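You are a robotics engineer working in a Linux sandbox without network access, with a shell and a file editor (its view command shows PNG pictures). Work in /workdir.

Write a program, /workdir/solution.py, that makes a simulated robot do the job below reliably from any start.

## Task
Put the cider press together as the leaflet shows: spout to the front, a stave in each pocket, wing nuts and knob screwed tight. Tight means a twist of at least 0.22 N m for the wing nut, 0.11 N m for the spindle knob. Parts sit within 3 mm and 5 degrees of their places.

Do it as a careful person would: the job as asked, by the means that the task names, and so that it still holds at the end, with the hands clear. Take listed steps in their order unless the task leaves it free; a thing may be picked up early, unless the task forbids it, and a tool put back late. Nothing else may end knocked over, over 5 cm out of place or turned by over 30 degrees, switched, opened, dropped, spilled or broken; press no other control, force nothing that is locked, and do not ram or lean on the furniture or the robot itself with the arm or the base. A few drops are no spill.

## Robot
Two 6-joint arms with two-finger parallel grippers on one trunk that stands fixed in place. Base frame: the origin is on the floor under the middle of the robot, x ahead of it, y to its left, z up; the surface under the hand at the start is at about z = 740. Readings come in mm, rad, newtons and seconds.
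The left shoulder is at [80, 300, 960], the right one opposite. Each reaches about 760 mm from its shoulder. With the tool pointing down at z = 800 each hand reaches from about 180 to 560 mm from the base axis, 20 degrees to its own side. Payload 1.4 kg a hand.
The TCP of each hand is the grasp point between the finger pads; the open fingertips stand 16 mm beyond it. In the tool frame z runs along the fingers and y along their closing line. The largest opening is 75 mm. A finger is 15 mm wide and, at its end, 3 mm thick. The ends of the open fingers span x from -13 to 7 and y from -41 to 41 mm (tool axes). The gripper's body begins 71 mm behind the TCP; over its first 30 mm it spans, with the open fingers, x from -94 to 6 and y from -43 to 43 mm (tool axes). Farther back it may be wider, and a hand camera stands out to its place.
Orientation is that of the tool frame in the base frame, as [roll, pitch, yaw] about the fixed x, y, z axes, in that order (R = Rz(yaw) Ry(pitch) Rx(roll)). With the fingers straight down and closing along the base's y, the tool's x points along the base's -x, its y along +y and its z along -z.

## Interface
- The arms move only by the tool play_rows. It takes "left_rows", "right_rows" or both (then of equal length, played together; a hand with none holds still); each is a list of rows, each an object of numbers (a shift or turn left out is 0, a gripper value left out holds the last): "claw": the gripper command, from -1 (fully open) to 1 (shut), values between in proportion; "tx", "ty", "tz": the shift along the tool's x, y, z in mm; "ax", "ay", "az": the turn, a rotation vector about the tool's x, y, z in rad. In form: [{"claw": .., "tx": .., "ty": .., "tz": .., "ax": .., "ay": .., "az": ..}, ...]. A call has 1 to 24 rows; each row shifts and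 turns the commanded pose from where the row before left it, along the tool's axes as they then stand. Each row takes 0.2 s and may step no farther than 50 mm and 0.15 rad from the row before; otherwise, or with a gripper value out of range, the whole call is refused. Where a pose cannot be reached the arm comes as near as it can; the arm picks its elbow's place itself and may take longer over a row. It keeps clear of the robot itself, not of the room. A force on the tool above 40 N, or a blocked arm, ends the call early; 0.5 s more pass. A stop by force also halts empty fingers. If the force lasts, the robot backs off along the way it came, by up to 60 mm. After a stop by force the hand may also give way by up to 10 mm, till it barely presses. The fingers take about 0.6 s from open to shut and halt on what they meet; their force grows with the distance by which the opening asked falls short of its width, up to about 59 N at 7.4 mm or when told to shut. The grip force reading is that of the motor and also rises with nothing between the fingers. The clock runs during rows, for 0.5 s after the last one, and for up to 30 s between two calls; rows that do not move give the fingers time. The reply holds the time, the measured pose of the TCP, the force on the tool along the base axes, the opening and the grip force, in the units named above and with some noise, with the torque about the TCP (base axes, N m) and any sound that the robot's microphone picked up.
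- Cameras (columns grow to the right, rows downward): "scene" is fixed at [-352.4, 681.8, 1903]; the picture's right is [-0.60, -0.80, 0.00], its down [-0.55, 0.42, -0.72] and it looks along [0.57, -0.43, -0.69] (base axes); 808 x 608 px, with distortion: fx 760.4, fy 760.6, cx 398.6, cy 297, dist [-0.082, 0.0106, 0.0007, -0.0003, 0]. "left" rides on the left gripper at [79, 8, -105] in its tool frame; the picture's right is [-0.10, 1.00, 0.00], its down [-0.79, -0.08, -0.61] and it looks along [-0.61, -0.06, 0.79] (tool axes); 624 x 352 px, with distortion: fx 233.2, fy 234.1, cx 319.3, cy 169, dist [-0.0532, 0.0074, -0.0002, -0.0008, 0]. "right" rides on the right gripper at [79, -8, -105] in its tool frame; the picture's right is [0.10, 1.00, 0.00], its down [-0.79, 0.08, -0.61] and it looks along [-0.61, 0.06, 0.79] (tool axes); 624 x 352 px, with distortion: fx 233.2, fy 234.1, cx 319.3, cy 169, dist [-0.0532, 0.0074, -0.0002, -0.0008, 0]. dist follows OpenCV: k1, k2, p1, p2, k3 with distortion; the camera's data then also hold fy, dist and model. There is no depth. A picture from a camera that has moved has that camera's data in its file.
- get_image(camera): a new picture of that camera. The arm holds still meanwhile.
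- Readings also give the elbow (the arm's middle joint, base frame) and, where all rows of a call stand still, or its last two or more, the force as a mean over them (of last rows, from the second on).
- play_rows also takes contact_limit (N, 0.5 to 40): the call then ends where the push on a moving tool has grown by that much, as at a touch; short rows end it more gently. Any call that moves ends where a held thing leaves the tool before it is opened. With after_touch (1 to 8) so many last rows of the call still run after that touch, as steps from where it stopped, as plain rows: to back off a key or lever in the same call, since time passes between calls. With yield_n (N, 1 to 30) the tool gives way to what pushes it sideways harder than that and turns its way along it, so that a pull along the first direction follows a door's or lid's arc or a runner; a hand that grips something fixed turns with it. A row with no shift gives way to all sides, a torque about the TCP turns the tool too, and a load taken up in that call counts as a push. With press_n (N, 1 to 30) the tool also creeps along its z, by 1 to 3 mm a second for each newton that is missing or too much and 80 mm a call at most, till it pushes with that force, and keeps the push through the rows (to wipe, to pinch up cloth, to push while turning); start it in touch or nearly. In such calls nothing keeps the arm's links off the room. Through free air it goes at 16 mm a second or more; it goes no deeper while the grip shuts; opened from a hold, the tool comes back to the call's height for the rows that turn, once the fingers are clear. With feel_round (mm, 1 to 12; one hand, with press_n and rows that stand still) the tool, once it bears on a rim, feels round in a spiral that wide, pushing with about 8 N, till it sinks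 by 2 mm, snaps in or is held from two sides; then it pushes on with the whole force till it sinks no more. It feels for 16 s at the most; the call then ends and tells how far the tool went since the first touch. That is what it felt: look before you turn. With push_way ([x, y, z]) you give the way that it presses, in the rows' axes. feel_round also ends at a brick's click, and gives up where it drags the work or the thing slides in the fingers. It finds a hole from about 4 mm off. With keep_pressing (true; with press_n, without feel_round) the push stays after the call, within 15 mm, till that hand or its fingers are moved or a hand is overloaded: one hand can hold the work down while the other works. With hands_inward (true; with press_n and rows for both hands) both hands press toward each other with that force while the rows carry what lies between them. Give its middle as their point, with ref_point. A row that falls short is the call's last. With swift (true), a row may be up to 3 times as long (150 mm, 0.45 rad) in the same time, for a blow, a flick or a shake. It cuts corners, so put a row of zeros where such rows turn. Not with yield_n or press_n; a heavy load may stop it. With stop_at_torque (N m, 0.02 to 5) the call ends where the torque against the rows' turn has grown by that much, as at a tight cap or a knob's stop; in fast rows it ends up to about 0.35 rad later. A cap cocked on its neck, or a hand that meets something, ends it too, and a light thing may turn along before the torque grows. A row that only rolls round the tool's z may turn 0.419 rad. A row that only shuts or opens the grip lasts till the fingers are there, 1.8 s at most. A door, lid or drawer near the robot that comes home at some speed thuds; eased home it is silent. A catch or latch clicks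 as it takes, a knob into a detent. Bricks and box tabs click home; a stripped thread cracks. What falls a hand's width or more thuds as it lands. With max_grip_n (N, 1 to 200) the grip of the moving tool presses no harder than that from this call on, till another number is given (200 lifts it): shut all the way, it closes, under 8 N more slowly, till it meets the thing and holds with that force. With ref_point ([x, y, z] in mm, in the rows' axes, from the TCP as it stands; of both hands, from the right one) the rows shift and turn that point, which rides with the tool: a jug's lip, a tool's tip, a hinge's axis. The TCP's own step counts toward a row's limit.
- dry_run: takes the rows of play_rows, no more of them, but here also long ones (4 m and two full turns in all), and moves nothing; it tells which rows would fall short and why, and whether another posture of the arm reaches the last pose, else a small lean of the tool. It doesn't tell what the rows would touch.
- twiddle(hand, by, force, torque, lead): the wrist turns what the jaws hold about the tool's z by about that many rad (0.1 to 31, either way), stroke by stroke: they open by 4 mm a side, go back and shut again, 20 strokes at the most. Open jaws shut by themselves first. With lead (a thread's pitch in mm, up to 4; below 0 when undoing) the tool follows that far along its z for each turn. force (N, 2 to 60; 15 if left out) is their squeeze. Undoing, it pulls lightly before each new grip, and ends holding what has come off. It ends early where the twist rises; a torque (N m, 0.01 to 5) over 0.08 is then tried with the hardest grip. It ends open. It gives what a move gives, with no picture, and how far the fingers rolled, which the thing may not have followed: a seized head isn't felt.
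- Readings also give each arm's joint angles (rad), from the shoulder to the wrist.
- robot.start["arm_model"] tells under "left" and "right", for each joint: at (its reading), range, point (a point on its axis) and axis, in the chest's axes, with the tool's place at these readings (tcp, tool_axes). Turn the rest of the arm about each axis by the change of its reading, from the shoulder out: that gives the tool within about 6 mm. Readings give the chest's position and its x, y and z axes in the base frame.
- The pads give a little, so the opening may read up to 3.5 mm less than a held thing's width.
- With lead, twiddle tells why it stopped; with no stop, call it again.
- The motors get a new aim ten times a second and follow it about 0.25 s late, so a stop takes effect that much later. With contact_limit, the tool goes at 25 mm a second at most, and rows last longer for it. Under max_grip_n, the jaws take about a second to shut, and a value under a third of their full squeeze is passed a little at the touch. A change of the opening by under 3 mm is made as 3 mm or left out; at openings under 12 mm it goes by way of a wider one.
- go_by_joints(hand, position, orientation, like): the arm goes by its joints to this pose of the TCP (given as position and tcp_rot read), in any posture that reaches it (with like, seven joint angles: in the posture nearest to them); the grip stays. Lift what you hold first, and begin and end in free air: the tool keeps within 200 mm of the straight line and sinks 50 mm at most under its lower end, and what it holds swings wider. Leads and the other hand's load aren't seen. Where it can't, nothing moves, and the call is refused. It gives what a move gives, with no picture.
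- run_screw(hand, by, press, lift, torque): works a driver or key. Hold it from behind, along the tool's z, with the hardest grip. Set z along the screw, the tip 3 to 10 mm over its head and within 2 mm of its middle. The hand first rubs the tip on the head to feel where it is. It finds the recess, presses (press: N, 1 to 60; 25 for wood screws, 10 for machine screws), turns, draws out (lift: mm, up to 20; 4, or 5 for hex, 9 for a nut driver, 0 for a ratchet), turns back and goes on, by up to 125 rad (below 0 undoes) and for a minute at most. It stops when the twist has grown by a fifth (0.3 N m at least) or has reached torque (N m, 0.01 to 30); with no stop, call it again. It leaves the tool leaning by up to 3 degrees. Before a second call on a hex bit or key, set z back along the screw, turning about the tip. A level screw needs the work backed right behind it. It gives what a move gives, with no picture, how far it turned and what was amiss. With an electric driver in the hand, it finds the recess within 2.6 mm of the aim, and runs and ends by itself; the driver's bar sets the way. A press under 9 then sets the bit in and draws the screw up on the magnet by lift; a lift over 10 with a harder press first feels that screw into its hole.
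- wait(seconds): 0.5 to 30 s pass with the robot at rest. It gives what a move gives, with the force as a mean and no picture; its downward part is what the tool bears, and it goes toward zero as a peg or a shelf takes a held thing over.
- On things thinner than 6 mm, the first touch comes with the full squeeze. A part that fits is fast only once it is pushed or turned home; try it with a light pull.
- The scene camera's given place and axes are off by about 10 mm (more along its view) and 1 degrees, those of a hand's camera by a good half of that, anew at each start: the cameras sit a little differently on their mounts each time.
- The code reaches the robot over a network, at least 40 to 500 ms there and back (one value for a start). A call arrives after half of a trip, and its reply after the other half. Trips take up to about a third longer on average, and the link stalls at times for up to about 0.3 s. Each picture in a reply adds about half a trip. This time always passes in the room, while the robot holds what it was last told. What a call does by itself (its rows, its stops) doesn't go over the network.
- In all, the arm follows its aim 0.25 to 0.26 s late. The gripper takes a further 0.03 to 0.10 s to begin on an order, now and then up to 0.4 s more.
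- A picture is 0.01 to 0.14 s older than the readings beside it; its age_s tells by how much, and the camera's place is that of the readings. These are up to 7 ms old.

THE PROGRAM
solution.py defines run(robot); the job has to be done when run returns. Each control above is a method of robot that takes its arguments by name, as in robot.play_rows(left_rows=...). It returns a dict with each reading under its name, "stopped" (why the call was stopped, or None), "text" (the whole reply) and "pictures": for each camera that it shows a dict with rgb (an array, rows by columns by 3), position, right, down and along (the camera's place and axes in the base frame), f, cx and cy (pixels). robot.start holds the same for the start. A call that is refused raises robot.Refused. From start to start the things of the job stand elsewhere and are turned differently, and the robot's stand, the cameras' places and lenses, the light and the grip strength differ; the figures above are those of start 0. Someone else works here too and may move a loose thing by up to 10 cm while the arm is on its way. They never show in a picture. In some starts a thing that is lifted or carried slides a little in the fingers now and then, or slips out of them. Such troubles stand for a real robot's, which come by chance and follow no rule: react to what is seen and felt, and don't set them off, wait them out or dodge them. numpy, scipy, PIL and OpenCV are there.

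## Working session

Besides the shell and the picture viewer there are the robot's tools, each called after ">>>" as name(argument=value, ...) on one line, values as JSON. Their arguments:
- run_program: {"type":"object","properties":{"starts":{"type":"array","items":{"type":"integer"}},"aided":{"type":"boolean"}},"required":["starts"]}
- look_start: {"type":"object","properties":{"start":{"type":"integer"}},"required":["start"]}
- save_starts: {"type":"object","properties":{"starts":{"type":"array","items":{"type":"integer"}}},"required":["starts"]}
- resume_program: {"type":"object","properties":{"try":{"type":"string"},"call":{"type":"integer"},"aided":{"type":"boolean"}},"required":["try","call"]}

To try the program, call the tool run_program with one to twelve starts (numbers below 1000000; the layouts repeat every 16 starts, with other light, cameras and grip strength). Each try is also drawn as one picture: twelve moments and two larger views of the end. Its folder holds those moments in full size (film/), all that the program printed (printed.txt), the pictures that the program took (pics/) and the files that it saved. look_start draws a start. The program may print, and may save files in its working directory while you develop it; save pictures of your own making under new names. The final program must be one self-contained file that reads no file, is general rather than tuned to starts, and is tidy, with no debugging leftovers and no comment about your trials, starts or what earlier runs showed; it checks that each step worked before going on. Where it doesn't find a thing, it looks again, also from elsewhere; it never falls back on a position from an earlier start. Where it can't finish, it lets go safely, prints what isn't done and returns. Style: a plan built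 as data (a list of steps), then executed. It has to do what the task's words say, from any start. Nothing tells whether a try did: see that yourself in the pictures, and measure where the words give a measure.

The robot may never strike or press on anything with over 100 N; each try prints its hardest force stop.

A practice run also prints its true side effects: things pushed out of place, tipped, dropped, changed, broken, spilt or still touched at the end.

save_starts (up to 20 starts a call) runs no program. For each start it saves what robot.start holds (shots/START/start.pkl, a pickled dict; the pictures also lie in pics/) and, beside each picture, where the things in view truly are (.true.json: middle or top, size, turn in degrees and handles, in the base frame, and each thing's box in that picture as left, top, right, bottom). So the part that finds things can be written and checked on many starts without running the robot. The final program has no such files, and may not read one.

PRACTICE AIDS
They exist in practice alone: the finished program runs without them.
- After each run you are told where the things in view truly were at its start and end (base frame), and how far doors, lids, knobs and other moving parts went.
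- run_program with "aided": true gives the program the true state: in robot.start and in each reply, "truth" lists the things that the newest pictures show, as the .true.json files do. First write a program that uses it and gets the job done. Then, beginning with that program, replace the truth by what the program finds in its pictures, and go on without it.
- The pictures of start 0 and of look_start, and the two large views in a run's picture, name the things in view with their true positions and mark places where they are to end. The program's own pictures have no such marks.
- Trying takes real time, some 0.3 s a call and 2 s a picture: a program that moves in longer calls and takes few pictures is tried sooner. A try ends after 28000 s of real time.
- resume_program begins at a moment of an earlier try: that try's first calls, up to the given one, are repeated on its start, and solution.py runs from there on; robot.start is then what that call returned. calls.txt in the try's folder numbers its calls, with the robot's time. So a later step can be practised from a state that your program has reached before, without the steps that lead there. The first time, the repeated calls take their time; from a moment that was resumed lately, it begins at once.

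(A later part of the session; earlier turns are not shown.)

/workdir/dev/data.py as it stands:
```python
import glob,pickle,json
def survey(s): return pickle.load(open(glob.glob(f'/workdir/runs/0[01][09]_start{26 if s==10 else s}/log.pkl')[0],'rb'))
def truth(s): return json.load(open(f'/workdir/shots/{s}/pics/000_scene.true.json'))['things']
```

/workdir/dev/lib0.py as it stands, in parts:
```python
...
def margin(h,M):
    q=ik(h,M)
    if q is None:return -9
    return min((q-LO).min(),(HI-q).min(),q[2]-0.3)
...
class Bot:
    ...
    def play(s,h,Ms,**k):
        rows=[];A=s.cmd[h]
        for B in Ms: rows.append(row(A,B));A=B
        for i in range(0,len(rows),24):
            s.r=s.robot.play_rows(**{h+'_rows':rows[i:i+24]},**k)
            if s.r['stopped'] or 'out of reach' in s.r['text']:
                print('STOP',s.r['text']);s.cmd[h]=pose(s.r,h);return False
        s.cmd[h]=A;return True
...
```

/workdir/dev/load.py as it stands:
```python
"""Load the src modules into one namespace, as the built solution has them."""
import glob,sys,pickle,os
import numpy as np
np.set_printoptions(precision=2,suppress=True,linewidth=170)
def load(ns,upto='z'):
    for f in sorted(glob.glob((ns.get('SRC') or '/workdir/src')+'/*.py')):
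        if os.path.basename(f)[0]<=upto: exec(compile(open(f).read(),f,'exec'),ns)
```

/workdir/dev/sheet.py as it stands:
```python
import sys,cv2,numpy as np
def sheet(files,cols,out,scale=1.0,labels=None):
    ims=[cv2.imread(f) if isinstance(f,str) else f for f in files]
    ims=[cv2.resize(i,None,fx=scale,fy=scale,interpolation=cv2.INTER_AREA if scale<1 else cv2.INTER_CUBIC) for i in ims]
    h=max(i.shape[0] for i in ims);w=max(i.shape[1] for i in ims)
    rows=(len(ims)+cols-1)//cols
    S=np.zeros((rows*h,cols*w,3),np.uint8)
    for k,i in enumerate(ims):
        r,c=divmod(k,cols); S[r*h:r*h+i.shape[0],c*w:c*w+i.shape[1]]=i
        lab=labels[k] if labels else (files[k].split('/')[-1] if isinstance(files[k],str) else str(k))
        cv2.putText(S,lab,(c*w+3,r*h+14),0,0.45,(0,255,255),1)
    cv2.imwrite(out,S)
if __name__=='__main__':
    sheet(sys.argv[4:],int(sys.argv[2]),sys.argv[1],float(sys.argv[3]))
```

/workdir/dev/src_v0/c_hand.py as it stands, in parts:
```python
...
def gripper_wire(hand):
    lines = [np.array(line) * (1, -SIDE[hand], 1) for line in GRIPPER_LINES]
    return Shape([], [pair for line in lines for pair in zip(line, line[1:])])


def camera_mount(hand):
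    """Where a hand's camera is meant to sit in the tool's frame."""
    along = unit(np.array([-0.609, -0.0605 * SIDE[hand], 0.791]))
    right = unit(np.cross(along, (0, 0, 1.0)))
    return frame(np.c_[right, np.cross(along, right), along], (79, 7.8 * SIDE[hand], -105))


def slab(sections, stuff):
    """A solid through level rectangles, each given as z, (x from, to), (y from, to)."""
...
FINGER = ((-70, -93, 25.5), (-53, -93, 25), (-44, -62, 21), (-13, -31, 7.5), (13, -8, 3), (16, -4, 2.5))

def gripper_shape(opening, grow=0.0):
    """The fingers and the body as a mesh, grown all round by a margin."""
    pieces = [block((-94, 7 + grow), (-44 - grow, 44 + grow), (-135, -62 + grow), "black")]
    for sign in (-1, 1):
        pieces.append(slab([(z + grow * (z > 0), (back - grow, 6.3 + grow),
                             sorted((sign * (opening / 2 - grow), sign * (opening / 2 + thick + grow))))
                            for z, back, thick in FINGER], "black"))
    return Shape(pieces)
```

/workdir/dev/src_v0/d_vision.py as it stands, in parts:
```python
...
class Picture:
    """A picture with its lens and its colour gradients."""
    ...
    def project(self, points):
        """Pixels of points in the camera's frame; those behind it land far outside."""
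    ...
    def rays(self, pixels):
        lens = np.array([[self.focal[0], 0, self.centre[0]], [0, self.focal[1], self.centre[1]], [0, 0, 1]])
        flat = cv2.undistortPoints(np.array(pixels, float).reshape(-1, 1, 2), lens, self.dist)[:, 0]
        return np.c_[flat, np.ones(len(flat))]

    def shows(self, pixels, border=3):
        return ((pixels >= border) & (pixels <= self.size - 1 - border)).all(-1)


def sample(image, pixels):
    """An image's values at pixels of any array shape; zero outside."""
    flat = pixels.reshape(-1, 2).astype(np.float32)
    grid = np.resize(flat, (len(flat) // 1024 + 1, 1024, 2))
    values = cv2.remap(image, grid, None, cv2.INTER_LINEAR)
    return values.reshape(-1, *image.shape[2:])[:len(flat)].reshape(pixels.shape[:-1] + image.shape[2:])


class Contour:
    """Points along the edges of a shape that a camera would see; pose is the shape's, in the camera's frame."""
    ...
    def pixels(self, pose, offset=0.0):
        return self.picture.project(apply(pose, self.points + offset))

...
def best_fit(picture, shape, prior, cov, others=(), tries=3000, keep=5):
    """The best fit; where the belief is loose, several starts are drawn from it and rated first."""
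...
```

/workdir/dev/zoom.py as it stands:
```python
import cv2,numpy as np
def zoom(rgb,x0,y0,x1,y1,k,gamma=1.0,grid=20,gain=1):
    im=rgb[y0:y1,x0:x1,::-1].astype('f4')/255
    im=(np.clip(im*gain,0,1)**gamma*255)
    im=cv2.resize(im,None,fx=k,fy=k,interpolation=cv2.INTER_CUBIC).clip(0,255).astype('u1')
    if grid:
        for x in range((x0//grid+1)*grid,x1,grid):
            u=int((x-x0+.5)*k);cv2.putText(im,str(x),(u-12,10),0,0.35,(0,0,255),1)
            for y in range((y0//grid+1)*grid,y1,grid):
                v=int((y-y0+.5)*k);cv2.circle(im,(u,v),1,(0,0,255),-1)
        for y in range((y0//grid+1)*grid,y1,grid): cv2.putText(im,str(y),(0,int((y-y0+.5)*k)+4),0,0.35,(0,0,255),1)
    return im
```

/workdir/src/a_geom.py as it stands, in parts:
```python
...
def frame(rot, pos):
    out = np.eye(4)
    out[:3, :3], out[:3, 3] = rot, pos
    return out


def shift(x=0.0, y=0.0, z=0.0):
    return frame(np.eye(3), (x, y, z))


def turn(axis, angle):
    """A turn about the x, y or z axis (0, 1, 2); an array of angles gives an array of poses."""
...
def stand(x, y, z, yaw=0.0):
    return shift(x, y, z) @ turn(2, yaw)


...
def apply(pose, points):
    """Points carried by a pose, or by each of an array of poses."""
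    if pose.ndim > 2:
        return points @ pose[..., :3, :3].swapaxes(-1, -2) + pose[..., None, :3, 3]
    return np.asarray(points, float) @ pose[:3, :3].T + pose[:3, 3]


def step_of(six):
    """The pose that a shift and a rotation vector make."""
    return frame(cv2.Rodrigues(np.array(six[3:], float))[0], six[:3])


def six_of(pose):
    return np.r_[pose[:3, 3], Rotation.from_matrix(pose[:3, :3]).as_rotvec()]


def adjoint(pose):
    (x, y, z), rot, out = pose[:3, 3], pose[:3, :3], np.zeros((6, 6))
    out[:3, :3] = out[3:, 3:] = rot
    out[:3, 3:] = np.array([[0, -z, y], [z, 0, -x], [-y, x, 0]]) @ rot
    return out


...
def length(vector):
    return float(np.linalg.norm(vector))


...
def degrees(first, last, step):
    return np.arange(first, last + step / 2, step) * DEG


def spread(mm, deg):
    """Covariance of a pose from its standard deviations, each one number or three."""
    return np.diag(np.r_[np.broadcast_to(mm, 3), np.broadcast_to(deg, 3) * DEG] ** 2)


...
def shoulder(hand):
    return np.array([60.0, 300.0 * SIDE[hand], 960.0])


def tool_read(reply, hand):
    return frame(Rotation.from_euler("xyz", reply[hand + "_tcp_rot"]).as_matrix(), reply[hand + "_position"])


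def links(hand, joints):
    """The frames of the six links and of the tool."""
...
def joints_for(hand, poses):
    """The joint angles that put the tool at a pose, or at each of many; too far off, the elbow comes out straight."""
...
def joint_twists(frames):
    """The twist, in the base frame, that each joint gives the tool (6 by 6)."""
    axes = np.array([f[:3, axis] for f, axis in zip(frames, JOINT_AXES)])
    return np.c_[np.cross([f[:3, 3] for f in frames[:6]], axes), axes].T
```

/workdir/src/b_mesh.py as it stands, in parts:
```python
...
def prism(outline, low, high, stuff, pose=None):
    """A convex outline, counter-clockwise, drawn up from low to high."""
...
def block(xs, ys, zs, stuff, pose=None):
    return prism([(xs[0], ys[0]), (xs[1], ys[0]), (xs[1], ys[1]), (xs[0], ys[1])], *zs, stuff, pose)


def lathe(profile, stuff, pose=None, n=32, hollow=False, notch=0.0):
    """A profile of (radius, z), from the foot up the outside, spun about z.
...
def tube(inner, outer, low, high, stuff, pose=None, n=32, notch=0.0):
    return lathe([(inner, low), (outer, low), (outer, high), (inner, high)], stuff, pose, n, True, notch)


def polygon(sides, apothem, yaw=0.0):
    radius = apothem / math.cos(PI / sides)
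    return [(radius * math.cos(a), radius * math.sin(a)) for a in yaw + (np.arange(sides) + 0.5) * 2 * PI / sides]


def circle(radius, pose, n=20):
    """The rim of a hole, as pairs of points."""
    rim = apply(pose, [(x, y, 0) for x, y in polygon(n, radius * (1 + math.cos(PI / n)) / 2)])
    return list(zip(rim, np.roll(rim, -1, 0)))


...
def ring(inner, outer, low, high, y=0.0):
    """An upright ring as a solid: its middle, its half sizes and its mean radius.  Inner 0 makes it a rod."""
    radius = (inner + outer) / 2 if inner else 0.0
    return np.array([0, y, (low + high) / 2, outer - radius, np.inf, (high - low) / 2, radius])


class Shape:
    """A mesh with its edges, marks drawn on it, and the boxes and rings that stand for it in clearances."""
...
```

```bash
cd /workdir; python - <<'E'
s=open('/workdir/src/c_hand.py').read()
a=s.index('def gripper_shape')
s=s[:a]+'''@functools.lru_cache(None)
def gripper_shape(opening, grow=0.0):
    """The fingers, the body and the camera, grown all round by a margin."""
    pieces = [block((-94, 7 + grow), (-44 - grow, 44 + grow), (-101, -62 + grow), "black")]
    for sign in (-1, 1):
        pieces.append(slab([(z + grow * (z > 0), (back - grow, 6.3 + grow),
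                             sorted((sign * (opening / 2 - grow), sign * (opening / 2 + thick + grow))))
                            for z, back, thick in FINGER], "black"))
    solids = [box((-94, 7), (-44, 44), (-101, -62))]
    solids += [box((back, 6.3), (-opening / 2 - thick, opening / 2 + thick), (z, below[0]))
               for (z, back, thick), below in zip(FINGER, FINGER[1:])]
    return Shape(pieces, solids=solids)


def boxes(stuff, *ranges):
    return Shape([block(*r, stuff) for r in ranges], solids=[box(*r) for r in ranges])


# The upper arm, the forearm, the wrist and the hand's stem with its camera, by the link that carries each.
LIMBS = {1: boxes("black", ((-36, 36), (-42, 42), (-36, 300))),
         2: boxes("black", ((-92, 36), (-38, 38), (-36, 70)), ((-88, -30), (-30, 30), (70, 275))),
         3: boxes("black", ((-80, 36), (-36, 36), (-32, 106))),
         5: boxes("black", ((-32, 32), (-32, 32), (20, 66)), ((32, 108), (-14, 14), (44, 66)),
                  ((106, 142), (-24, 24), (40, 76)))}
# The robot's own slab and mast.
TRUNK = boxes("black", ((-140, 160), (-440, 440), (840, 896)), ((-40, 40), (-40, 40), (896, 1500)))


@functools.lru_cache(None)
def finger_points(opening):
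    """Points on the outlines and faces of both fingers, dense toward the tips."""
    zs, backs, thicks = np.transpose(FINGER)
    points = []
    for z in (16, 14.5, 13, 10, 7, 3, -2, -7, -13, -20, -28, -36, -44, -53, -62, -70):
        back, thick = np.interp(z, zs, backs), np.interp(z, zs, thicks)
        front = np.interp(z, (13, 16), (6.3, 4))
        for x in np.linspace(back, front, math.ceil((front - back) / (4 if z > 0 else 10)) + 1):
            points += [(x, sign * (opening / 2 + y), z) for sign in (-1, 1) for y in (0, thick)]
    return np.array(points)
'''
open('/workdir/src/c_hand.py','w').write(s)
E
cat > src/e_parts.py <<'E'
# ---------------------------------------------------------------- the parts

POST_Y, POST_TOP, BASE_TOP, SPINDLE_TOP = 102.0, 215.7, 24.8, 102.4
POCKET_ANGLES = degrees(0, 320, 40)


def base_shape():
    pieces, marks, solids = [block((-79.4, 79.4), (-127.2, 127.2), (0, 24.4), "oak")], [], []
    for side in (-1, 1):
        pieces.append(lathe([(7.9, 24.4), (7.9, 173.7), (5.9, 175.7), (4.8, 175.7), (4.8, POST_TOP)], "steel",
                            shift(0, side * POST_Y), 20))
        marks += [line for x in (-64.1, 64.1) for line in circle(4.5, shift(x, side * 111.5, 24.4), 10)]
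        solids += [ring(0, 8, 24, 176, side * POST_Y), ring(0, 5, 176, 216, side * POST_Y)]
    return Shape(pieces, marks, solids + [box((-80, 80), (-128, 128), (0, BASE_TOP))])


def pan_shape():
    """The spout points toward -x."""
    pieces = [tube(76.95, 79.95, 0, 23.3, "red", n=54, notch=8 / 77), prism(polygon(24, 77.5), 0.5, 3.2, "red"),
              prism(polygon(9, 50.3), 3.2, 21, "red"), block((-103.8, -77), (-11, 11), (0, 3.2), "red")]
    near, far = apply(turn(2, -20 * DEG), [(50.3, 16.45, 0), (61.3, 16.45, 0)])[:, :2]
    for angle in POCKET_ANGLES:
        pieces.append(block((61.5, 64.75), (-10.85, 10.85), (3.2, 21), "red", turn(2, angle)))
        pieces.append(prism([near, far, far * (1, -1), near * (1, -1)], 3.2, 21, "red", turn(2, angle + 20 * DEG)))
    pieces += [block((-16.9, 16.9), (77, 117.9), (11.7, 21), "red", turn(2, angle)) for angle in (0, PI)]
    pieces += [block((-103.8, -78), ys, (0, 14.8), "red") for ys in ((8, 11), (-11, -8))]
    marks = circle(9, shift(0, POST_Y, 21)) + circle(9, shift(0, -POST_Y, 21))
    return Shape(pieces, marks, [ring(77, 80, 0, 24), ring(0, 80, 0, 4), ring(0, 65, 0, 21),
                                 box((-17, 17), (80, 118), (12, 21)), box((-17, 17), (-118, -80), (12, 21)),
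                                 box((-104, -80), (-11, 11), (0, 15))])


def yoke_shape():
    pieces = [block((-16.8, 16.8), (-122, 122), (18.1, 43.6), "oak"), prism(polygon(6, 13.4), 43.6, 52, "brass"),
              lathe([(7.2, 0), (7.2, 76.5), (11, 76.5), (11, 78.5), (3.7, 78.5), (3.7, SPINDLE_TOP)], "steel", n=16),
              block((-4.8, 4.8), (-4.8, 4.8), (78.5, 93.2), "steel")]
    marks = [line for y in (-POST_Y, POST_Y) for z in (18.1, 43.6) for line in circle(5.5, shift(0, y, z), 14)]
    return Shape(pieces, marks, [box((-17, 17), (-122, 122), (18, 44)), ring(0, 13.4, 44, 52), ring(0, 7.2, 0, 77),
                                 ring(0, 11, 76.5, 79), ring(0, 5, 79, SPINDLE_TOP)])


def wheel_shape():
    pieces = [lathe([(48 + 5.75 * math.cos(a), 5.5 + 5.75 * math.sin(a)) for a in degrees(0, 330, 30)], "green",
                    n=40, hollow=True), tube(5.5 * 2 ** 0.5, 11.85 * 2 ** 0.5, 0, 13, "green", turn(2, PI / 4), 4)]
    pieces += [block((11.85, 48), (-3.5, 3.5), (2.2, 8.5), "green", turn(2, a)) for a in degrees(0, 270, 90)]
    return Shape(pieces, (), [ring(42.5, 53.5, 0, 11), box((-12, 12), (-12, 12), (0, 13)),
                              box((-45, 45), (-3.5, 3.5), (2, 8.5)), box((-3.5, 3.5), (-45, 45), (2, 8.5))])


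def nut_shape():
    wing = [(7.5, 0), (22.6, 12.8), (22, 21), (15, 21.8), (7.5, 9.4)]
    pieces = [prism(wing, -1.8, 1.8, "brass", turn(2, angle) @ turn(0, PI / 2)) for angle in (0, PI)]
    return Shape(pieces + [tube(5.25, 9.4, 0, 10, "brass", n=20)], (),
                 [ring(0, 9.4, 0, 10), box((9, 22.6), (-1.8, 1.8), (4, 22)), box((-22.6, -9), (-1.8, 1.8), (4, 22))])


def leaflet_shape():
    board = block((0, 3), (-205, 205), (0, 296), "paper", turn(1, 30 * DEG))
    steps = [box((0.577 * z, 185), (-207, 207), (z, z + 32)) for z in range(0, 256, 32)]
    return Shape([board], (), steps)


SHAPES = {
    "base": base_shape(), "pan": pan_shape(), "yoke": yoke_shape(), "wheel": wheel_shape(), "nut": nut_shape(),
    "stave": Shape([block((-4.6, 4.6), (-15.6, 15.6), (0, 99.8), "oak")], (), [box((-5, 5), (-16, 16), (0, 100))]),
    "hoop": Shape([lathe([(64, 0), (67, 0), (67, 20.4), (53.3, 20.4), (53.3, 17.4), (64, 17.4)], "steel", n=54,
                         hollow=True)], (), [ring(64, 67, 0, 20.4), ring(53.3, 67, 17.4, 20.4)]),
    "plate": Shape([lathe([(47, 0), (47, 15.4), (14.8, 15.4), (14.8, 99.3)], "oak", n=36)],
                   circle(10.7, shift(0, 0, 99.3)), [ring(0, 47, 0, 16), ring(0, 15, 0, 100)]),
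    "washer": Shape([tube(5.5, 12.5, 0, 1.9, "steel", n=24)], (), [ring(0, 12.5, 0, 2)]),
    "knob": Shape([lathe([(13, 0)] + [(13 * math.cos(a), 13 + 9.5 * math.sin(a)) for a in degrees(0, 84, 14)],
                         "black", n=20)], (), [ring(0, 13, 0, 22.5)]),
    "rack": boxes("pine", ((-59.7, 59.7), (-84.8, 84.8), (0, 25.5))),
    "rest": boxes("pine", ((-17.8, 17.8), (-50, 50), (0, 5.4)), ((-15.9, 15.9), (22.2, 29.8), (5.4, 13.6)),
                  ((-15.9, 15.9), (-29.8, -22.2), (5.4, 13.6))),
    "cradle": boxes("pine", ((-23.8, 23.8), (-50.3, 50.3), (0, 5.4)), ((-23.8, 23.8), (50.3, 69.9), (0, 27.3)),
                    ((-23.8, 23.8), (-69.9, -50.3), (0, 27.3))),
    "leaflet": leaflet_shape()}

STAVES = tuple(f"stave {k + 1}" for k in range(9))
WASHERS, NUTS = ("washer 1", "washer 2"), ("nut 1", "nut 2")
# What the rack and the washers' rest hold, and where.
CONTENTS = {
    "rack": dict(zip(STAVES, [stand(-33, y, 6, PI / 2) for y in range(-68, 69, 34)]
                     + [stand(33, y, 6, PI / 2) for y in range(-51, 52, 34)])),
    "rest": dict(zip(WASHERS, (shift(0, -26, 14), shift(0, 26, 14))))}


def kind_of(name):
    return name.split()[0]


def shape_of(name):
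    return SHAPES[kind_of(name)]
E
cat > src/f_belief.py <<'E'
# ---------------------------------------------------------------- what is believed to be where

# An arm's errors: joint offsets, sag of joints 2 to 5 per N m, play of joints 1 and 5, shift and lean of its foot.
ERROR_MEAN = np.r_[np.zeros(6), np.array([0.03, 0.03, 0.45, 0.45, -0.08, -0.05]) * DEG, 0, 0, 0, 0, -0.5 * DEG]
ERROR_DOUBT = np.r_[np.array([1, 1.3, 1.3, 2.5, 2.5, 2.5, 0.04, 0.08, 0.25, 0.3, 0.06, 0.05]) * DEG,
                    20, 20, 20, 0.7 * DEG, 0.7 * DEG]
LINK_WEIGHTS = ((1, (0, 0, 130), 14.7), (2, (-55, 0, 130), 9.8), (3, (0, 0, 40), 3.9), (4, (0, 0, 20), 3.9),
                (5, (10, 0, 75), 6.9))
UNEXPLAINED = spread(0.55, 0.14)
FIT_FLOOR = spread(0.12, 0.12)


class Belief:
    """A Kalman filter over the arms' errors and a tree of poses: hands, cameras and things.

    Each pose is kept in its parent's frame, with its error as a small step in its own axes.
    """

    def __init__(self):
        self.cov, self.slots = np.zeros((0, 0)), {}
        self.local, self.parent, self.tools = {}, {}, {}
        self.errors = {hand: ERROR_MEAN.copy() for hand in HANDS}
        self.play = {hand: np.zeros(6) for hand in HANDS}
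        self.load = dict.fromkeys(HANDS, 0.0)
        self.joints, self.opening = {}, {}

    def begin(self, reply, scene):
        for hand in HANDS:
            self.grow(hand + " errors", np.diag(ERROR_DOUBT ** 2))
            self.add(hand, None, np.eye(4), UNEXPLAINED)
            self.add(hand + " camera", hand, camera_mount(hand), spread((3, 3.3, 7), 0.35))
            self.joints[hand] = joints_for(hand, tool_read(reply, hand))
        self.read(reply)
        for hand in HANDS:
            self.pin(hand, None, tool_read(reply, hand), spread(3, 1000))
        axes, _, back = np.linalg.svd(np.c_[scene["right"], scene["down"], scene["along"]])
        self.add("scene camera", None, frame(axes @ back, scene["position"]), spread((8, 8, 16), 0.8))

    def grow(self, name, cov):
        old = len(self.cov)
        self.slots.setdefault(name, slice(old, old + len(cov)))
        self.cov = np.pad(self.cov, (0, max(0, self.slots[name].stop - old)))
        self.cov[self.slots[name]] = self.cov[:, self.slots[name]] = 0
        self.cov[self.slots[name], self.slots[name]] = cov

    def add(self, name, parent, local, cov):
        self.grow(name, cov)
        self.parent[name], self.local[name] = parent, local

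    def forget(self, name):
        for child in self.children(name):
            self.hang(child, None)
        self.local.pop(name, None)
        self.parent.pop(name, None)

    def things(self):
        return [name for name in self.local if kind_of(name) in SHAPES]

    def children(self, parent):
        return [name for name in self.things() if self.parent[name] == parent]

    def read(self, reply):
        """Take in the readings; the farther an arm went, the less of its unexplained error is left."""
        for hand in HANDS:
            joints, slot = joints_for(hand, tool_read(reply, hand)), self.slots[hand]
            moved = joints - self.joints[hand]
            kept = math.exp(-length(moved) / 0.25 - 0.15 * min(length(moved) / 0.008, 1))
            self.local[hand] = step_of(six_of(self.local[hand]) * kept)
            self.cov[slot] *= kept
            self.cov[:, slot] *= kept
            self.cov[slot, slot] += (1 - kept ** 2) * UNEXPLAINED
            self.play[hand] = np.clip(self.play[hand] + moved / (0.1 * DEG), -1, 1)
            self.joints[hand], self.opening[hand] = joints, reply[hand + "_grip_width"]
        self.tools = {}

    def joint_terms(self, hand, joints):
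        """How the first twelve errors turn the joints (6 by 12)."""
        frames = links(hand, joints)
        twists, torques = joint_twists(frames), np.zeros(6)
        for link, centre, weight in LINK_WEIGHTS + ((5, WRIST_TO_TCP, self.load[hand]),):
            x, y, _ = apply(frames[link], centre)
            torques[:link + 1] += weight / 1000 * (x * twists[4] - y * twists[3] - twists[2])[:link + 1]
        return np.c_[np.eye(6), np.diag(torques)[:, 1:5], np.diag(self.play[hand])[:, [0, 4]]]

    def foot(self, hand):
        errors, at = self.errors[hand], shift(*shoulder(hand))
        return at @ step_of(np.r_[errors[12:], 0]) @ inv(at)

    def arm(self, hand):
        """The true frames of an arm's links and tool, and how the tool moves with the arm's errors."""
        if hand not in self.tools:
            terms, foot = self.joint_terms(hand, self.joints[hand]), self.foot(hand)
            frames = [foot @ f for f in links(hand, self.joints[hand] + terms @ self.errors[hand][:12])]
            self.tools[hand] = frames, np.c_[joint_twists(frames) @ terms, adjoint(shift(*shoulder(hand)))[:, :5]]
        return self.tools[hand]

    def joints_to_read(self, hand, poses):
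        """Roughly what the joints read when the tool truly is at a pose, or at each of many."""
        terms = self.joint_terms(hand, self.joints[hand])
        return joints_for(hand, inv(self.foot(hand)) @ poses @ inv(self.local[hand])) - terms @ self.errors[hand][:12]

    def links_at(self, hand, joints):
        """Roughly the true frames of the links at other readings."""
        terms, foot = self.joint_terms(hand, self.joints[hand]), self.foot(hand)
        return [foot @ f for f in links(hand, joints + terms @ self.errors[hand][:12])]

    def reading_for(self, hand, pose):
        """What the tool reads when it truly is at a pose."""
        true = joints_for(hand, inv(self.foot(hand)) @ pose @ inv(self.local[hand]))
        joints = true - self.errors[hand][:6]
        return links(hand, true - self.joint_terms(hand, joints) @ self.errors[hand][:12])[-1]

    def pose(self, name):
        if name is None:
            return np.eye(4)
        return (self.arm(name)[0][-1] if name in HANDS else self.pose(self.parent[name])) @ self.local[name]

    def slopes(self, name):
        """How a pose moves, as a twist in the base frame, with each number of the state."""
        if name is None:
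            return np.zeros((6, len(self.cov)))
        out = self.slopes(self.parent[name])
        out[:, self.slots[name]] += adjoint(self.pose(name))
        if name in HANDS:
            out[:, self.slots[name + " errors"]] = self.arm(name)[1]
        return out

    def relation(self, name, origin):
        """A pose in the frame of another, how it moves with the state, and its covariance."""
        pose = self.pose(name)
        slopes = adjoint(inv(pose)) @ (self.slopes(name) - self.slopes(origin))
        return inv(self.pose(origin)) @ pose, slopes, slopes @ self.cov @ slopes.T

    def learn(self, slopes, info, pull):
        """The Kalman update, for a measurement given by its information and its pull."""
        gain = self.cov @ slopes.T @ np.linalg.inv(np.eye(6) + info @ slopes @ self.cov @ slopes.T)
        change = gain @ pull
        self.cov -= gain @ info @ slopes @ self.cov
        self.cov = (self.cov + self.cov.T) / 2
        for name in self.local:
            self.local[name] = self.local[name] @ step_of(change[self.slots[name]])
        for hand in HANDS:
            if hand in self.local:
                self.errors[hand] += change[self.slots[hand + " errors"]]
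        self.tools = {}

    def pin(self, name, origin, measured, cov):
        """Learn that a pose, in the frame of another, is about as given."""
        pose, slopes, _ = self.relation(name, origin)
        info = np.linalg.inv(cov)
        self.learn(slopes, info, info @ six_of(inv(pose) @ measured))

    def accept(self, fit, slopes, cov):
        floor = np.linalg.inv(np.eye(6) + fit.info @ FIT_FLOOR)
        pull = (fit.info + np.linalg.inv(cov + spread(0.02, 0.01))) @ fit.offset
        self.learn(slopes, floor @ fit.info, floor @ pull)

    def hang(self, name, parent):
        """From now on a thing rides with another parent."""
        pose, slopes, cov = self.relation(name, parent)
        slot, row = self.slots[name], slopes @ self.cov
        self.cov[slot], self.cov[:, slot] = row, row.T
        self.cov[slot, slot] = cov
        self.parent[name], self.local[name] = parent, pose

    def loosen(self, name, cov, axes=None):
        """A thing may have moved in its parent's frame; cov is in its own axes, or in those of the pose given."""
        if axes is not None:
            into = adjoint(inv(self.pose(name)) @ axes)
            cov = into @ cov @ into.T
        self.cov[self.slots[name], self.slots[name]] += cov

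    def shapes(self, camera=None):
        """Every thing and every piece of the robot with its pose, as a camera would see them."""
        out = {name: (shape_of(name), self.pose(name)) for name in self.things()}
        out["trunk"] = TRUNK, np.eye(4)
        for hand in HANDS:
            own = camera == hand + " camera"
            out[hand] = gripper_shape(round(self.opening[hand]), 1.0 if own else 2.0), self.pose(hand)
            if not own:
                out.update({(hand, link): (shape, self.arm(hand)[0][link]) for link, shape in LIMBS.items()})
        back = inv(self.pose(camera))
        return {name: (shape, back @ pose) for name, (shape, pose) in out.items()}
E
cat > dev/viz.py <<'E'
import sys;sys.path.insert(0,'/workdir/dev')
from zoom import zoom
from sheet import sheet
def overlay(pic,items,k=2,crop=None,flip=True,gamma=.8,r=6):
    x0,y0,x1,y1=crop or (0,0,*pic.size)
    im=zoom(pic.rgb,x0,y0,x1,y1,k,gamma,0,1.15)
    for px,col in items:
        for j,u in enumerate(px): cv2.circle(im,tuple(np.clip((((u-[x0,y0]+.5)*k-.5)*8).round(),-1e5,1e5).astype(int)),r,col if isinstance(col,tuple) else ((0,255,0) if col[j] else (255,0,255)),-1,cv2.LINE_AA,3)
    return np.ascontiguousarray(im[::-1,::-1]) if flip else im
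def draw(shapes,pic,flip=True,k=1,crop=None,robot=False,r=5):
    it=[]
    for n,(S,P) in shapes.items():
        thing=isinstance(n,str) and kind_of(n) in SHAPES
        if thing or robot:
            ct=Contour(pic,S,P,[v for m,v in shapes.items() if m!=n],3 if k<2.5 else 1.5);it.append((ct.pixels(P),(0,255,0) if thing else (255,128,0)))
    return overlay(pic,it,k,crop,flip,r=r)
E
cat > dev/t6.py <<'E'
import sys;sys.path.insert(0,'/workdir/dev')
from load import *;load(globals(),'f');exec(open('/workdir/dev/viz.py').read())
from data import *
ims=[]
for s in (2,6):
    st=survey(s)[0]['r'];B=Belief();B.begin(st,st['pictures']['scene']);pic=Picture(st['pictures']['scene'])
    ims.append(draw(B.shapes('scene camera'),pic,False,1.2,robot=True,r=7))
sheet(ims,2,'view/a.png')
E
python dev/t6.py
```

```text
(no output)
```

View /workdir/view/a.png

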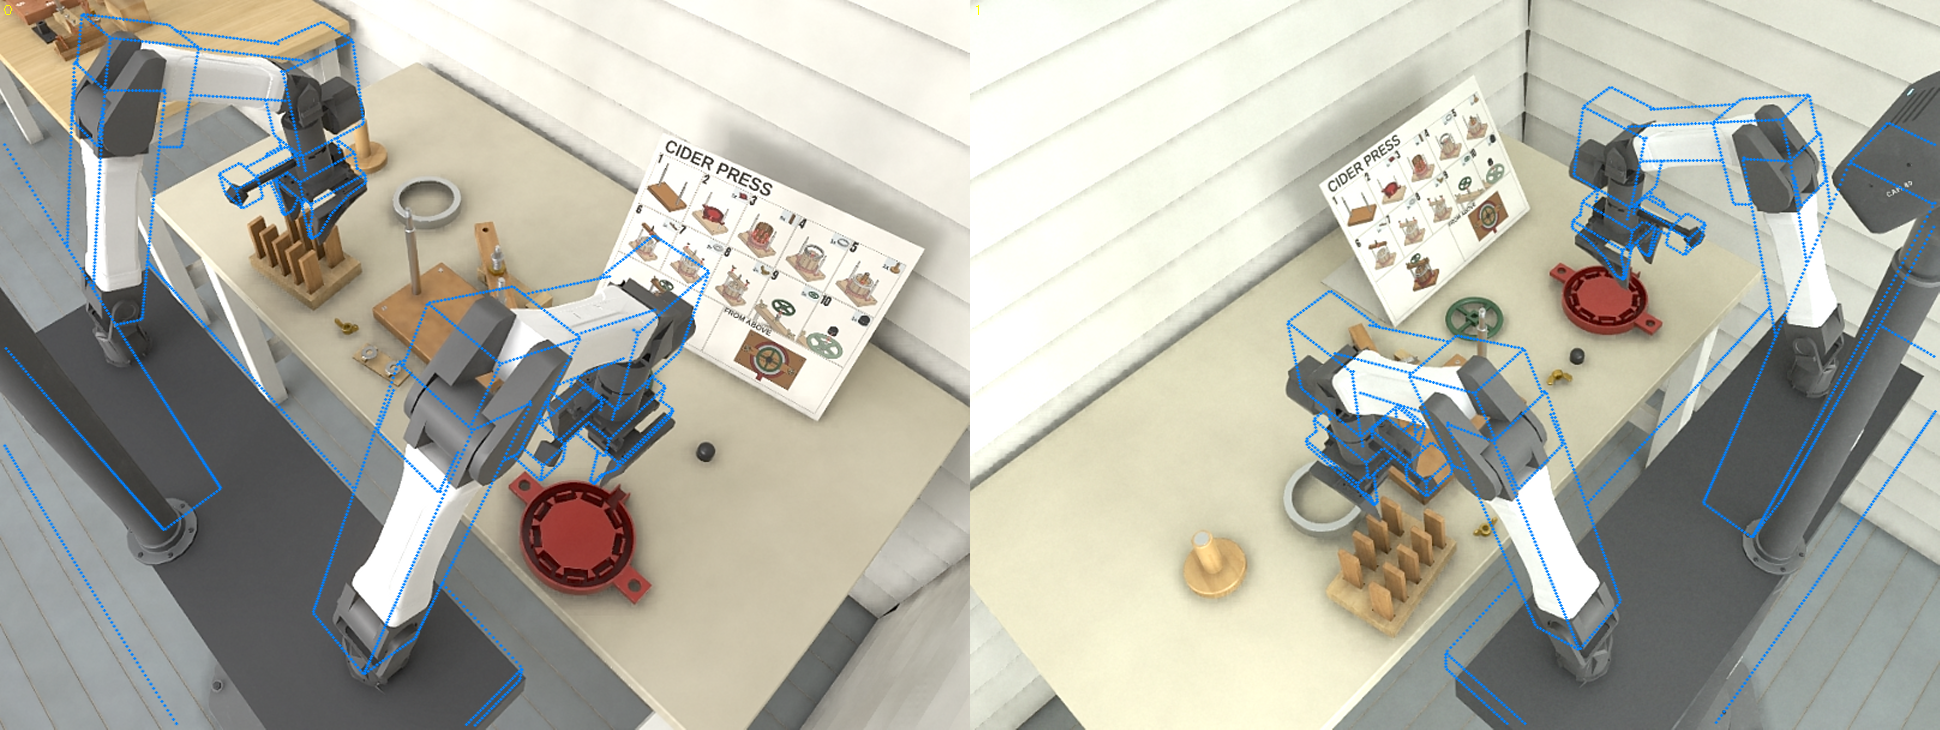

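```bash
cd /workdir; sed -i 's/((-140, 160), (-440, 440), (840, 896)), ((-40, 40), (-40, 40), (896, 1500))/((-100, 155), (-440, 440), (840, 896)), ((-85, 15), (-45, 45), (896, 1500))/' src/c_hand.py
cat > src/g_colour.py <<'E'
# ---------------------------------------------------------------- colours

STUFFS = ("table", "paper", "red", "green", "oak", "pine", "brass", "steel", "black")


def tints(rgb):
    """Red and blue against green, and brightness, as logarithms."""
    logs = np.log(np.asarray(rgb, np.float32) + 8)
    return np.stack([logs[..., 0] - logs[..., 1], logs[..., 2] - logs[..., 1], logs[..., 1]], -1)


def paint(picture, items, corner=(0, 0), size=None):
    """What shapes, each with its pose in the camera's frame, put into each pixel: a stuff's number, or -1."""
    canvas, faces = np.full((picture.size if size is None else size)[::-1], -1, np.int16), []
    for shape, pose in items:
        points, eye = apply(pose, shape.points), inv(pose)[:3, 3]
        pixels = np.rint((picture.project(points) - corner) * 8).astype(np.int32)
        sights = eye - shape.face_middles
        far = np.linalg.norm(sights, axis=1)
        faces += [(far[k], pixels[shape.faces[k]], STUFFS.index(shape.stuffs[k]))
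                  for k in np.flatnonzero((sights * shape.face_normals).sum(1) > 0)
                  if points[shape.faces[k], 2].min() > 5]
    for _, corners, stuff in sorted(faces, key=lambda face: -face[0]):
        cv2.fillConvexPoly(canvas, corners, stuff, cv2.LINE_8, 3)
    return canvas
E
cat > dev/t7.py <<'E'
import sys;sys.path.insert(0,'/workdir/dev')
from load import *;load(globals(),'g');exec(open('/workdir/dev/viz.py').read())
B,mount,V=pickle.load(open('dev/s10b.pkl','rb'));L=pickle.load(open('runs/004_start10/log.pkl','rb'))
D={s:[] for s in STUFFS};ims=[]
for h in HANDS:
  tab=[];own={s:[] for s in STUFFS}
  for v in V:
    if v['hand']!=h:continue
    pic=Picture(L[v['i']]['pic']);C=inv(v['cam']);t=tints(cv2.GaussianBlur(pic.rgb,(0,0),.7))
    g=paint(pic,[(gripper_shape(75,3),inv(mount[h]))])>=0;g[-45:]=1
    ys,xs=np.mgrid[:352,:624];d=pic.rays(np.c_[xs.ravel(),ys.ravel()])@v['cam'][:3,:3].T;P=(v['cam'][:3,3]+d*((740-v['cam'][2,3])/np.minimum(d[:,2:],-1e-3))).reshape(352,624,3)
    masks={n:paint(pic,[(SHAPES[k],C@P_)]) for n,(k,P_,_) in B.items()}
    cnt=sum((m>=0).astype(int) for m in masks.values())
    on=(P[...,0]>240)&(P[...,0]<600)&(abs(P[...,1])<600)&(cnt==0)&~g
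    own['table'].append(t[cv2.erode(on.astype('u1'),np.ones((3,3)))>0])
    for n,m in masks.items():
        for k,s in enumerate(STUFFS):
            mm=cv2.erode(((m==k)&((cnt==1)|n.startswith('stave')|n.startswith('wash'))&~g).astype('u1'),np.ones((3,3)))>0
            if mm.any() and not (n.startswith('stave') and v['i'] not in (29,30,31,32)):x=t[mm];own[s].append(x[::max(1,len(x)//300)])
  T0=np.median(np.vstack(own['table']),0);print(h,T0,np.array([np.median(x,0) for x in own['table'] if len(x)>3000]).std(0))
  for s in STUFFS:
    if own[s]:x=np.vstack(own[s])-T0;D[s].append(x);print('  ',s,len(x),np.percentile(x,[5,25,50,75,95],axis=0).T.round(2).tolist())
E
python dev/t7.py
```

```text
left [ 0.08 -0.15  5.05] [0.02 0.02 0.08]
   table 869704 [[-0.01, -0.0, 0.0, 0.0, 0.02], [-0.02, -0.01, 0.0, 0.01, 0.01], [-0.35, -0.11, -0.0, 0.08, 0.16]]
   red 1992 [[0.38, 0.64, 0.79, 0.9, 1.34], [-0.06, -0.03, 0.01, 0.04, 0.07], [-2.31, -1.48, -1.25, -1.03, -0.66]]
   green 2887 [[-0.39, -0.34, -0.29, -0.23, -0.01], [-0.19, -0.16, -0.13, -0.1, -0.01], [-1.27, -0.95, -0.78, -0.66, -0.12]]
   oak 25374 [[0.18, 0.23, 0.26, 0.28, 0.31], [-0.39, -0.35, -0.3, -0.27, -0.2], [-1.23, -0.83, -0.5, -0.38, -0.25]]
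   pine 12070 [[0.09, 0.12, 0.13, 0.15, 0.17], [-0.27, -0.22, -0.2, -0.18, -0.14], [-0.79, -0.54, -0.33, -0.17, -0.04]]
   brass 2799 [[0.01, 0.15, 0.21, 0.3, 0.4], [-1.06, -0.83, -0.61, -0.4, 0.04], [-1.09, -0.84, -0.69, -0.54, -0.31]]
   steel 15667 [[-0.06, -0.05, -0.02, 0.01, 0.24], [-0.26, 0.0, 0.06, 0.1, 0.13], [-0.8, -0.5, -0.33, -0.17, -0.05]]
   black 583 [[-0.04, -0.01, 0.0, 0.02, 0.04], [-0.03, 0.01, 0.04, 0.09, 0.13], [-1.55, -1.37, -1.16, -0.96, -0.66]]
right [ 0.06 -0.13  5.05] [0.   0.01 0.05]
   table 1432332 [[-0.01, -0.0, 0.0, 0.0, 0.03], [-0.02, -0.01, 0.0, 0.01, 0.02], [-0.41, -0.09, 0.0, 0.06, 0.13]]
   red 5180 [[0.39, 0.76, 0.89, 1.19, 1.48], [-0.05, 0.0, 0.04, 0.06, 0.12], [-2.59, -2.03, -1.29, -1.07, -0.8]]
   green 7488 [[-0.42, -0.37, -0.33, -0.29, -0.2], [-0.18, -0.16, -0.14, -0.11, -0.07], [-1.33, -0.95, -0.76, -0.63, -0.52]]
   oak 14164 [[0.16, 0.22, 0.25, 0.28, 0.29], [-0.38, -0.35, -0.3, -0.25, -0.17], [-0.96, -0.49, -0.39, -0.29, -0.13]]
   pine 12866 [[0.09, 0.11, 0.12, 0.15, 0.21], [-0.33, -0.25, -0.19, -0.17, -0.13], [-0.92, -0.58, -0.29, -0.04, 0.05]]
   brass 5268 [[0.12, 0.17, 0.22, 0.25, 0.35], [-1.0, -0.83, -0.69, -0.55, -0.33], [-1.08, -0.76, -0.58, -0.41, -0.1]]
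   steel 14536 [[-0.07, -0.04, -0.01, 0.02, 0.19], [-0.17, 0.0, 0.05, 0.1, 0.15], [-0.79, -0.49, -0.33, -0.11, 0.24]]
   black 4448 [[-0.05, -0.03, -0.01, 0.01, 0.03], [-0.02, 0.02, 0.06, 0.1, 0.14], [-1.59, -1.42, -1.27, -1.12, -0.82]]
```

```bash
cd /workdir; python - <<'E'
s=open('/workdir/src/g_colour.py').read()
s=s.replace('''STUFFS = ("table", "paper", "red", "green", "oak", "pine", "brass", "steel", "black")
''','''# Each stuff's tints beside those of the table top, and their scatter.
COLOURS = {"table": ((0, 0, -0.05), (0.018, 0.024, 0.3)), "paper": ((-0.04, 0.08, 0.3), (0.025, 0.04, 0.2)),
           "red": ((0.9, 0.03, -1.4), (0.33, 0.07, 0.6)), "green": ((-0.32, -0.135, -0.8), (0.09, 0.05, 0.3)),
           "oak": ((0.25, -0.3, -0.45), (0.045, 0.07, 0.3)), "pine": ((0.125, -0.2, -0.3), (0.03, 0.05, 0.3)),
           "brass": ((0.21, -0.66, -0.6), (0.07, 0.2, 0.3)), "steel": ((-0.03, 0.09, -0.3), (0.03, 0.04, 0.3)),
           "black": ((-0.02, 0.06, -1.25), (0.04, 0.06, 0.3))}
STUFFS = tuple(COLOURS)
ALIKE = {"oak": ("pine", 0.4), "pine": ("oak", 0.4), "steel": ("paper", 0.7), "paper": ("steel", 0.7)}
''')
s=s.replace('''def paint(''','''def stuff_chances(tint):
    """For each stuff, how likely each pixel shows it."""
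    like = {name: (1 + (((tint - np.float32(mean)) / np.float32(scatter)) ** 2).sum(-1) / 6) ** -4.5
            / np.float32(np.prod(scatter)) for name, (mean, scatter) in COLOURS.items()}
    total = sum(like.values())
    return np.array([(like[name] + (like[ALIKE[name][0]] * ALIKE[name][1] if name in ALIKE else 0)) / total
                     for name in STUFFS])


def paint(''')
open('/workdir/src/g_colour.py','w').write(s)
E
cat > src/h_sight.py <<'E'
# ---------------------------------------------------------------- seeing and finding things

WORK_AREA = ((230, 860), (-520, 680))
FLAT = spread((12, 12, 0.15), (0.1, 0.1, 12))
# How things may lie: their pose over the spot they rest on, the period of their yaw, and the doubt about the pose.
RESTS = {kind: [(np.eye(4), period * DEG, FLAT)] for kind, period in dict(
    base=0, pan=360, wheel=90, hoop=0, plate=0, knob=0, nut=180, rack=360, rest=180, cradle=180, stave=180,
    washer=0).items()}
RESTS["leaflet"] = [(np.eye(4), 0, spread((12, 12, 2), (0.5, 1, 12)))]
RESTS["yoke"] = [(shift(z=4), PI, spread((12, 12, 6), (8, 3, 12))),
                 (shift(-31, 0, 24) @ turn(1, PI / 2), 2 * PI, spread((10, 12, 12), (12, 6, 6)))]
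# These stand about square to the robot.
SQUARE_YAWS = {"base": degrees(-10, 10, 10), "leaflet": degrees(-24, 24, 6)}


@functools.lru_cache(None)
def sought_shape(kind):
    """A thing as it is sought: with what it holds, and the leaflet with the bare table at its foot."""
    pieces = list(SHAPES[kind].pieces)
    for name, pose in CONTENTS.get(kind, {}).items():
        pieces += [(apply(pose, points), faces, stuff) for points, faces, stuff in shape_of(name).pieces]
    if kind == "leaflet":
        pieces.append(block((-45, -2), (-205, 205), (-1, 0), "table"))
    return Shape(pieces, SHAPES[kind].marks)


class View:
    """A picture from one camera, by which the belief is corrected and in which things are sought."""

    def __init__(self, belief, camera, data, table_tints):
        self.belief, self.camera, self.picture = belief, camera + " camera", Picture(data)
        self.table_tints, self.fits = table_tints, {}
        self.robot = [item for name, item in belief.shapes(self.camera).items() if name not in belief.things()]

    def others(self, *names):
        back = inv(self.belief.pose(self.camera))
        return self.robot + [(shape_of(name), back @ self.belief.pose(name))
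                             for name in self.belief.things() if name not in names]

    def fit_mount(self, hand):
        """Learn where the camera sits from its own wide open gripper."""
        pose, slopes, cov = self.belief.relation(hand, self.camera)
        fit = best_fit(self.picture, gripper_wire(hand), pose, cov, tries=8000, keep=6)
        if fit.support > 0.6:
            self.belief.accept(fit, slopes, cov)
        return fit.support > 0.6

    def match(self, name, least=0.45, reach=None):
        """Fit one thing near where it is believed to be, and learn from the fit if it holds."""
        pose, slopes, cov = self.belief.relation(name, self.camera)
        if reach:
            fit = Fit(self.picture, shape_of(name), pose, cov, self.others(name), reach=reach)
        else:
            fit = best_fit(self.picture, shape_of(name), pose, cov, self.others(name))
        fit.good = fit.seen >= 8 and fit.support > least + 1.5 / fit.seen and fit.surprise < 30
        if fit.good:
            self.belief.accept(fit, slopes, cov)
        self.fits[name] = fit
        return fit.good

    def size_of(self, name):
        """How large a thing stands in the picture, in pixels."""
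        points = apply(inv(self.belief.pose(self.camera)) @ self.belief.pose(name), shape_of(name).cloud)
        pixels = self.picture.project(points)
        pixels = pixels[self.picture.shows(pixels) & (points[:, 2] > 20)]
        return length(np.ptp(pixels, axis=0)) if len(pixels) else 0.0

    def correct(self, wanted=(), skip=(), most=4):
        """Match the largest of the things in view, and then the wanted ones."""
        sizes = {name: self.size_of(name) for name in self.belief.things()
                 if name not in (*wanted, *skip, "leaflet")}
        for name in sorted(sizes, key=sizes.get, reverse=True)[:most + 3]:
            if most and sizes[name] > 25:
                most -= self.match(name)
        for name in wanted:
            self.match(name)

    def ground(self, area, height, step):
        """A level grid over an area: its points, their pixels, and which of them the picture shows."""
        grid = np.stack(np.meshgrid(*(np.arange(*span, step) for span in area), [height], indexing="ij"), -1)[:, :, 0]
        points = apply(inv(self.belief.pose(self.camera)), grid)
        pixels = self.picture.project(points)
        return grid, pixels, self.picture.shows(pixels) & (points[..., 2] > 20)

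    @functools.cached_property
    def hidden(self):
        return cv2.dilate((paint(self.picture, self.robot) >= 0).astype(np.uint8), np.ones((5, 5))) > 0

    @functools.cached_property
    def chances(self):
        tint = tints(cv2.GaussianBlur(self.picture.rgb, (0, 0), 0.7))
        if self.camera not in self.table_tints:
            _, pixels, shown = self.ground(((330, 800), (-500, 550)), TABLE, 8)
            columns, rows = pixels[shown].astype(int).T
            seen = tint[rows, columns][~self.hidden[rows, columns]]
            middle = np.median(seen, 0)
            self.table_tints[self.camera] = np.median(seen[np.abs(seen - middle)[:, :2].max(1) < 0.06], 0)
        return stuff_chances(tint - self.table_tints[self.camera])

    def evidence(self, *names):
        """For each stuff, how much each pixel speaks for a further thing of it; and which pixels lie open."""
        known = paint(self.picture, self.others(*names)[len(self.robot):])
        known = cv2.dilate(known, np.ones((3, 3)))
        explained = np.take_along_axis(self.chances, np.maximum(known, 0)[None], 0)
        speaks = np.where(known >= 0, np.maximum(self.chances - explained, 0),
                          1.5 * self.chances - 0.5 * self.chances[0] - 0.5)
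        return (speaks * ~self.hidden).astype(np.float32), (known < 0) & ~self.hidden

    def slide(self, shape, pose, evidence, reach):
        """The best level shift of a pose by colour, within reach: its worth, the pose, and the open pixels on it."""
        speaks, free = evidence
        camera = self.belief.pose(self.camera)
        seen = inv(camera) @ pose
        middle = apply(seen, shape.middle)
        margin = math.ceil(reach * self.picture.focal[0] / max(middle[2], 50))
        pixels = self.picture.project(apply(seen, shape.points))
        low = np.clip(pixels.min(0), -margin, self.picture.size).astype(int)
        size = np.clip(pixels.max(0) + 2, 0, self.picture.size + margin).astype(int) - low
        if size.min() < 2:
            return -np.inf, pose, 0, 0
        canvas = paint(self.picture, [(shape, seen)], low, size)
        cut = np.float32([[1, 0, margin - low[0]], [0, 1, margin - low[1]]])
        worth = np.zeros((2 * margin + 1,) * 2)
        for stuff in set(map(STUFFS.index, shape.stuffs)):
            window = cv2.warpAffine(speaks[stuff], cut, size + 2 * margin, flags=cv2.INTER_NEAREST)
            worth += cv2.matchTemplate(window, (canvas == stuff).astype(np.float32), cv2.TM_CCORR)
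        best = np.array(np.unravel_index(worth.argmax(), worth.shape)[::-1])
        cut[:, 2] -= best
        open_ = cv2.warpAffine(free.astype(np.uint8), cut, size, flags=cv2.INTER_NEAREST)[canvas >= 0].sum()
        ray = camera[:3, :3] @ self.picture.rays(self.picture.project(middle) + best - margin)[0]
        was = apply(pose, shape.middle)
        now = camera[:3, 3] + ray * (was[2] - camera[2, 3]) / min(ray[2], -0.05)
        return worth.max(), shift(*(now - was)) @ pose, open_, (canvas >= 0).sum()

    def spots(self, shape, evidence, area, height, most):
        """Where in an area the most of a shape's colours lie."""
        step = shape.radius / 8
        grid, pixels, shown = self.ground(area, height, step)
        main = STUFFS.index(shape.stuffs[0])
        mass = cv2.GaussianBlur(np.maximum(sample(evidence[0][main], pixels), 0) * shown, (0, 0), 3.5)
        out = []
        while len(out) < most and mass.max() > 0.03:
            out.append(grid.reshape(-1, 3)[mass.argmax()])
            mass[np.linalg.norm(grid - out[-1], axis=2) < shape.radius] = 0
        return out

    def seek(self, name, area=WORK_AREA, floor=TABLE):
        """Search the picture for a thing by its colours and edges; if it is found, the belief takes it in."""
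        kind, belief = kind_of(name), self.belief
        shape, group = sought_shape(kind), (name, *CONTENTS.get(kind, ()))
        evidence, rough = self.evidence(*group), []
        for spot in self.spots(shape, evidence, area, floor + shape.middle[2] / 2, 4):
            for rest, period, doubt in RESTS[kind]:
                for yaw in SQUARE_YAWS.get(kind, np.arange(0, period - 0.01, 12 * DEG) if period else [0]):
                    pose = stand(0, 0, floor, yaw) @ rest
                    pose[:2, 3] += spot[:2] - apply(pose, shape.middle)[:2]
                    rough.append((*self.slide(shape, pose, evidence, 0.7 * shape.radius + 5)[:2], doubt))
        best, back = None, inv(belief.pose(self.camera))
        others, tried = self.others(*group), []
        for _, pose, doubt in sorted(rough, key=lambda item: -item[0]):
            if len(tried) < 5 and all(far > 10 or angle > 0.1 for far, angle in (gap(pose, p) for p in tried)):
                tried.append(pose)
                pose = self.slide(shape, pose, evidence, 0.2 * shape.radius)[1]
                fit = best_fit(self.picture, shape, back @ pose, doubt * 0.25, others, 1500, 2)
                pose = inv(back) @ fit.pose
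                worth, _, open_, whole = self.slide(shape, pose, evidence, 0)
                if best is None or worth * fit.support > best[0]:
                    best = worth * fit.support, worth / max(open_, 0.45 * whole, 1), fit.support, pose, doubt, open_ / max(whole, 1), fit.seen
        self.last = best
        if best is None or best[1] < 0.3 or best[2] < 0.45 or best[1] + best[2] < 1.0:
            return False
        belief.add(name, None, best[3], best[4] + spread(0, 0))
        for child, pose in CONTENTS.get(kind, {}).items():
            belief.add(child, name, pose, spread((0.6, 0.6, 0.3), (0.5, 0.5, 1)))
        for member in group:
            self.match(member, 0.35, 1.2)
        return True
E
cat > dev/t8.py <<'E'
import sys,time;sys.path.insert(0,'/workdir/dev')
from load import *;load(globals(),'h');exec(open('/workdir/dev/viz.py').read())
from data import *
cv2.setNumThreads(1)
ims=[]
for s in map(int,sys.argv[1:]):
    L=survey(s);st=L[0]['r'];B=Belief();B.begin(st,st['pictures']['scene']);B.read(L[1]['r']);v=View(B,'scene',L[1]['pic'],{});out=f'{s}:';t=time.time()
    for n in ('leaflet','pan','wheel','base','rack','plate','hoop','yoke','cradle','rest','nut 1','nut 2','knob'):
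        ok=v.seek(n);b=v.last
        out+=f" {n[:4]}{'' if ok else '!'} "+('-' if b is None else '%d/%d'%(b[1]*100,b[2]*100))
    print(out,'%.0fs'%(time.time()-t),flush=True)
    u=v.picture.project(apply(inv(B.pose('scene camera')),[B.pose(n)[:3,3] for n in B.things()]));c=np.clip((u.min(0)+u.max(0))//2,(250,190),(558,418)).astype(int)
    ims.append(draw(B.shapes('scene camera'),v.picture,False,1.3,(*(c-(250,190)),*(c+(250,190))),r=4))
sheet(ims,3,'view/a.png',1,sys.argv[1:])
E
OMP_NUM_THREADS=1 python dev/t8.py 0 1 2 4 6 9
```

```text
0: leaf 84/49 pan 92/65 whee 50/65 base! 29/76 rack! 24/27 plat 53/72 hoop! 50/31 yoke 66/68 crad 67/68 rest! 33/66 nut ! 32/66 nut ! 32/66 knob 35/99 4s
1: leaf! 79/26 pan 92/55 whee 84/81 base 70/88 rack 52/81 plat 52/83 hoop! 46/37 yoke 69/83 crad 93/82 rest 35/79 nut ! 8/44 nut ! 8/44 knob 45/99 4s
2: leaf 71/45 pan 93/63 whee 84/83 base 71/82 rack 53/77 plat 56/83 hoop! 62/15 yoke 72/67 crad 102/80 rest 49/69 nut  36/65 nut ! 14/47 knob 41/99 4s
4: leaf! 72/23 pan 96/65 whee 85/78 base 72/80 rack 67/77 plat 49/77 hoop! 93/11 yoke 66/73 crad 97/80 rest 51/67 nut ! 32/41 nut ! 32/41 knob 33/99 4s
6: leaf! 82/38 pan 91/64 whee 63/70 base 77/78 rack 81/80 plat 52/73 hoop! 38/41 yoke 69/65 crad 102/76 rest 47/66 nut ! 33/64 nut ! 33/64 knob 34/99 4s
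9: leaf! 80/43 pan 95/66 whee 85/75 base 72/82 rack 66/75 plat 50/81 hoop! 50/32 yoke 50/79 crad 99/77 rest 64/84 nut ! 40/0 nut ! 40/0 knob 30/99 3s
```

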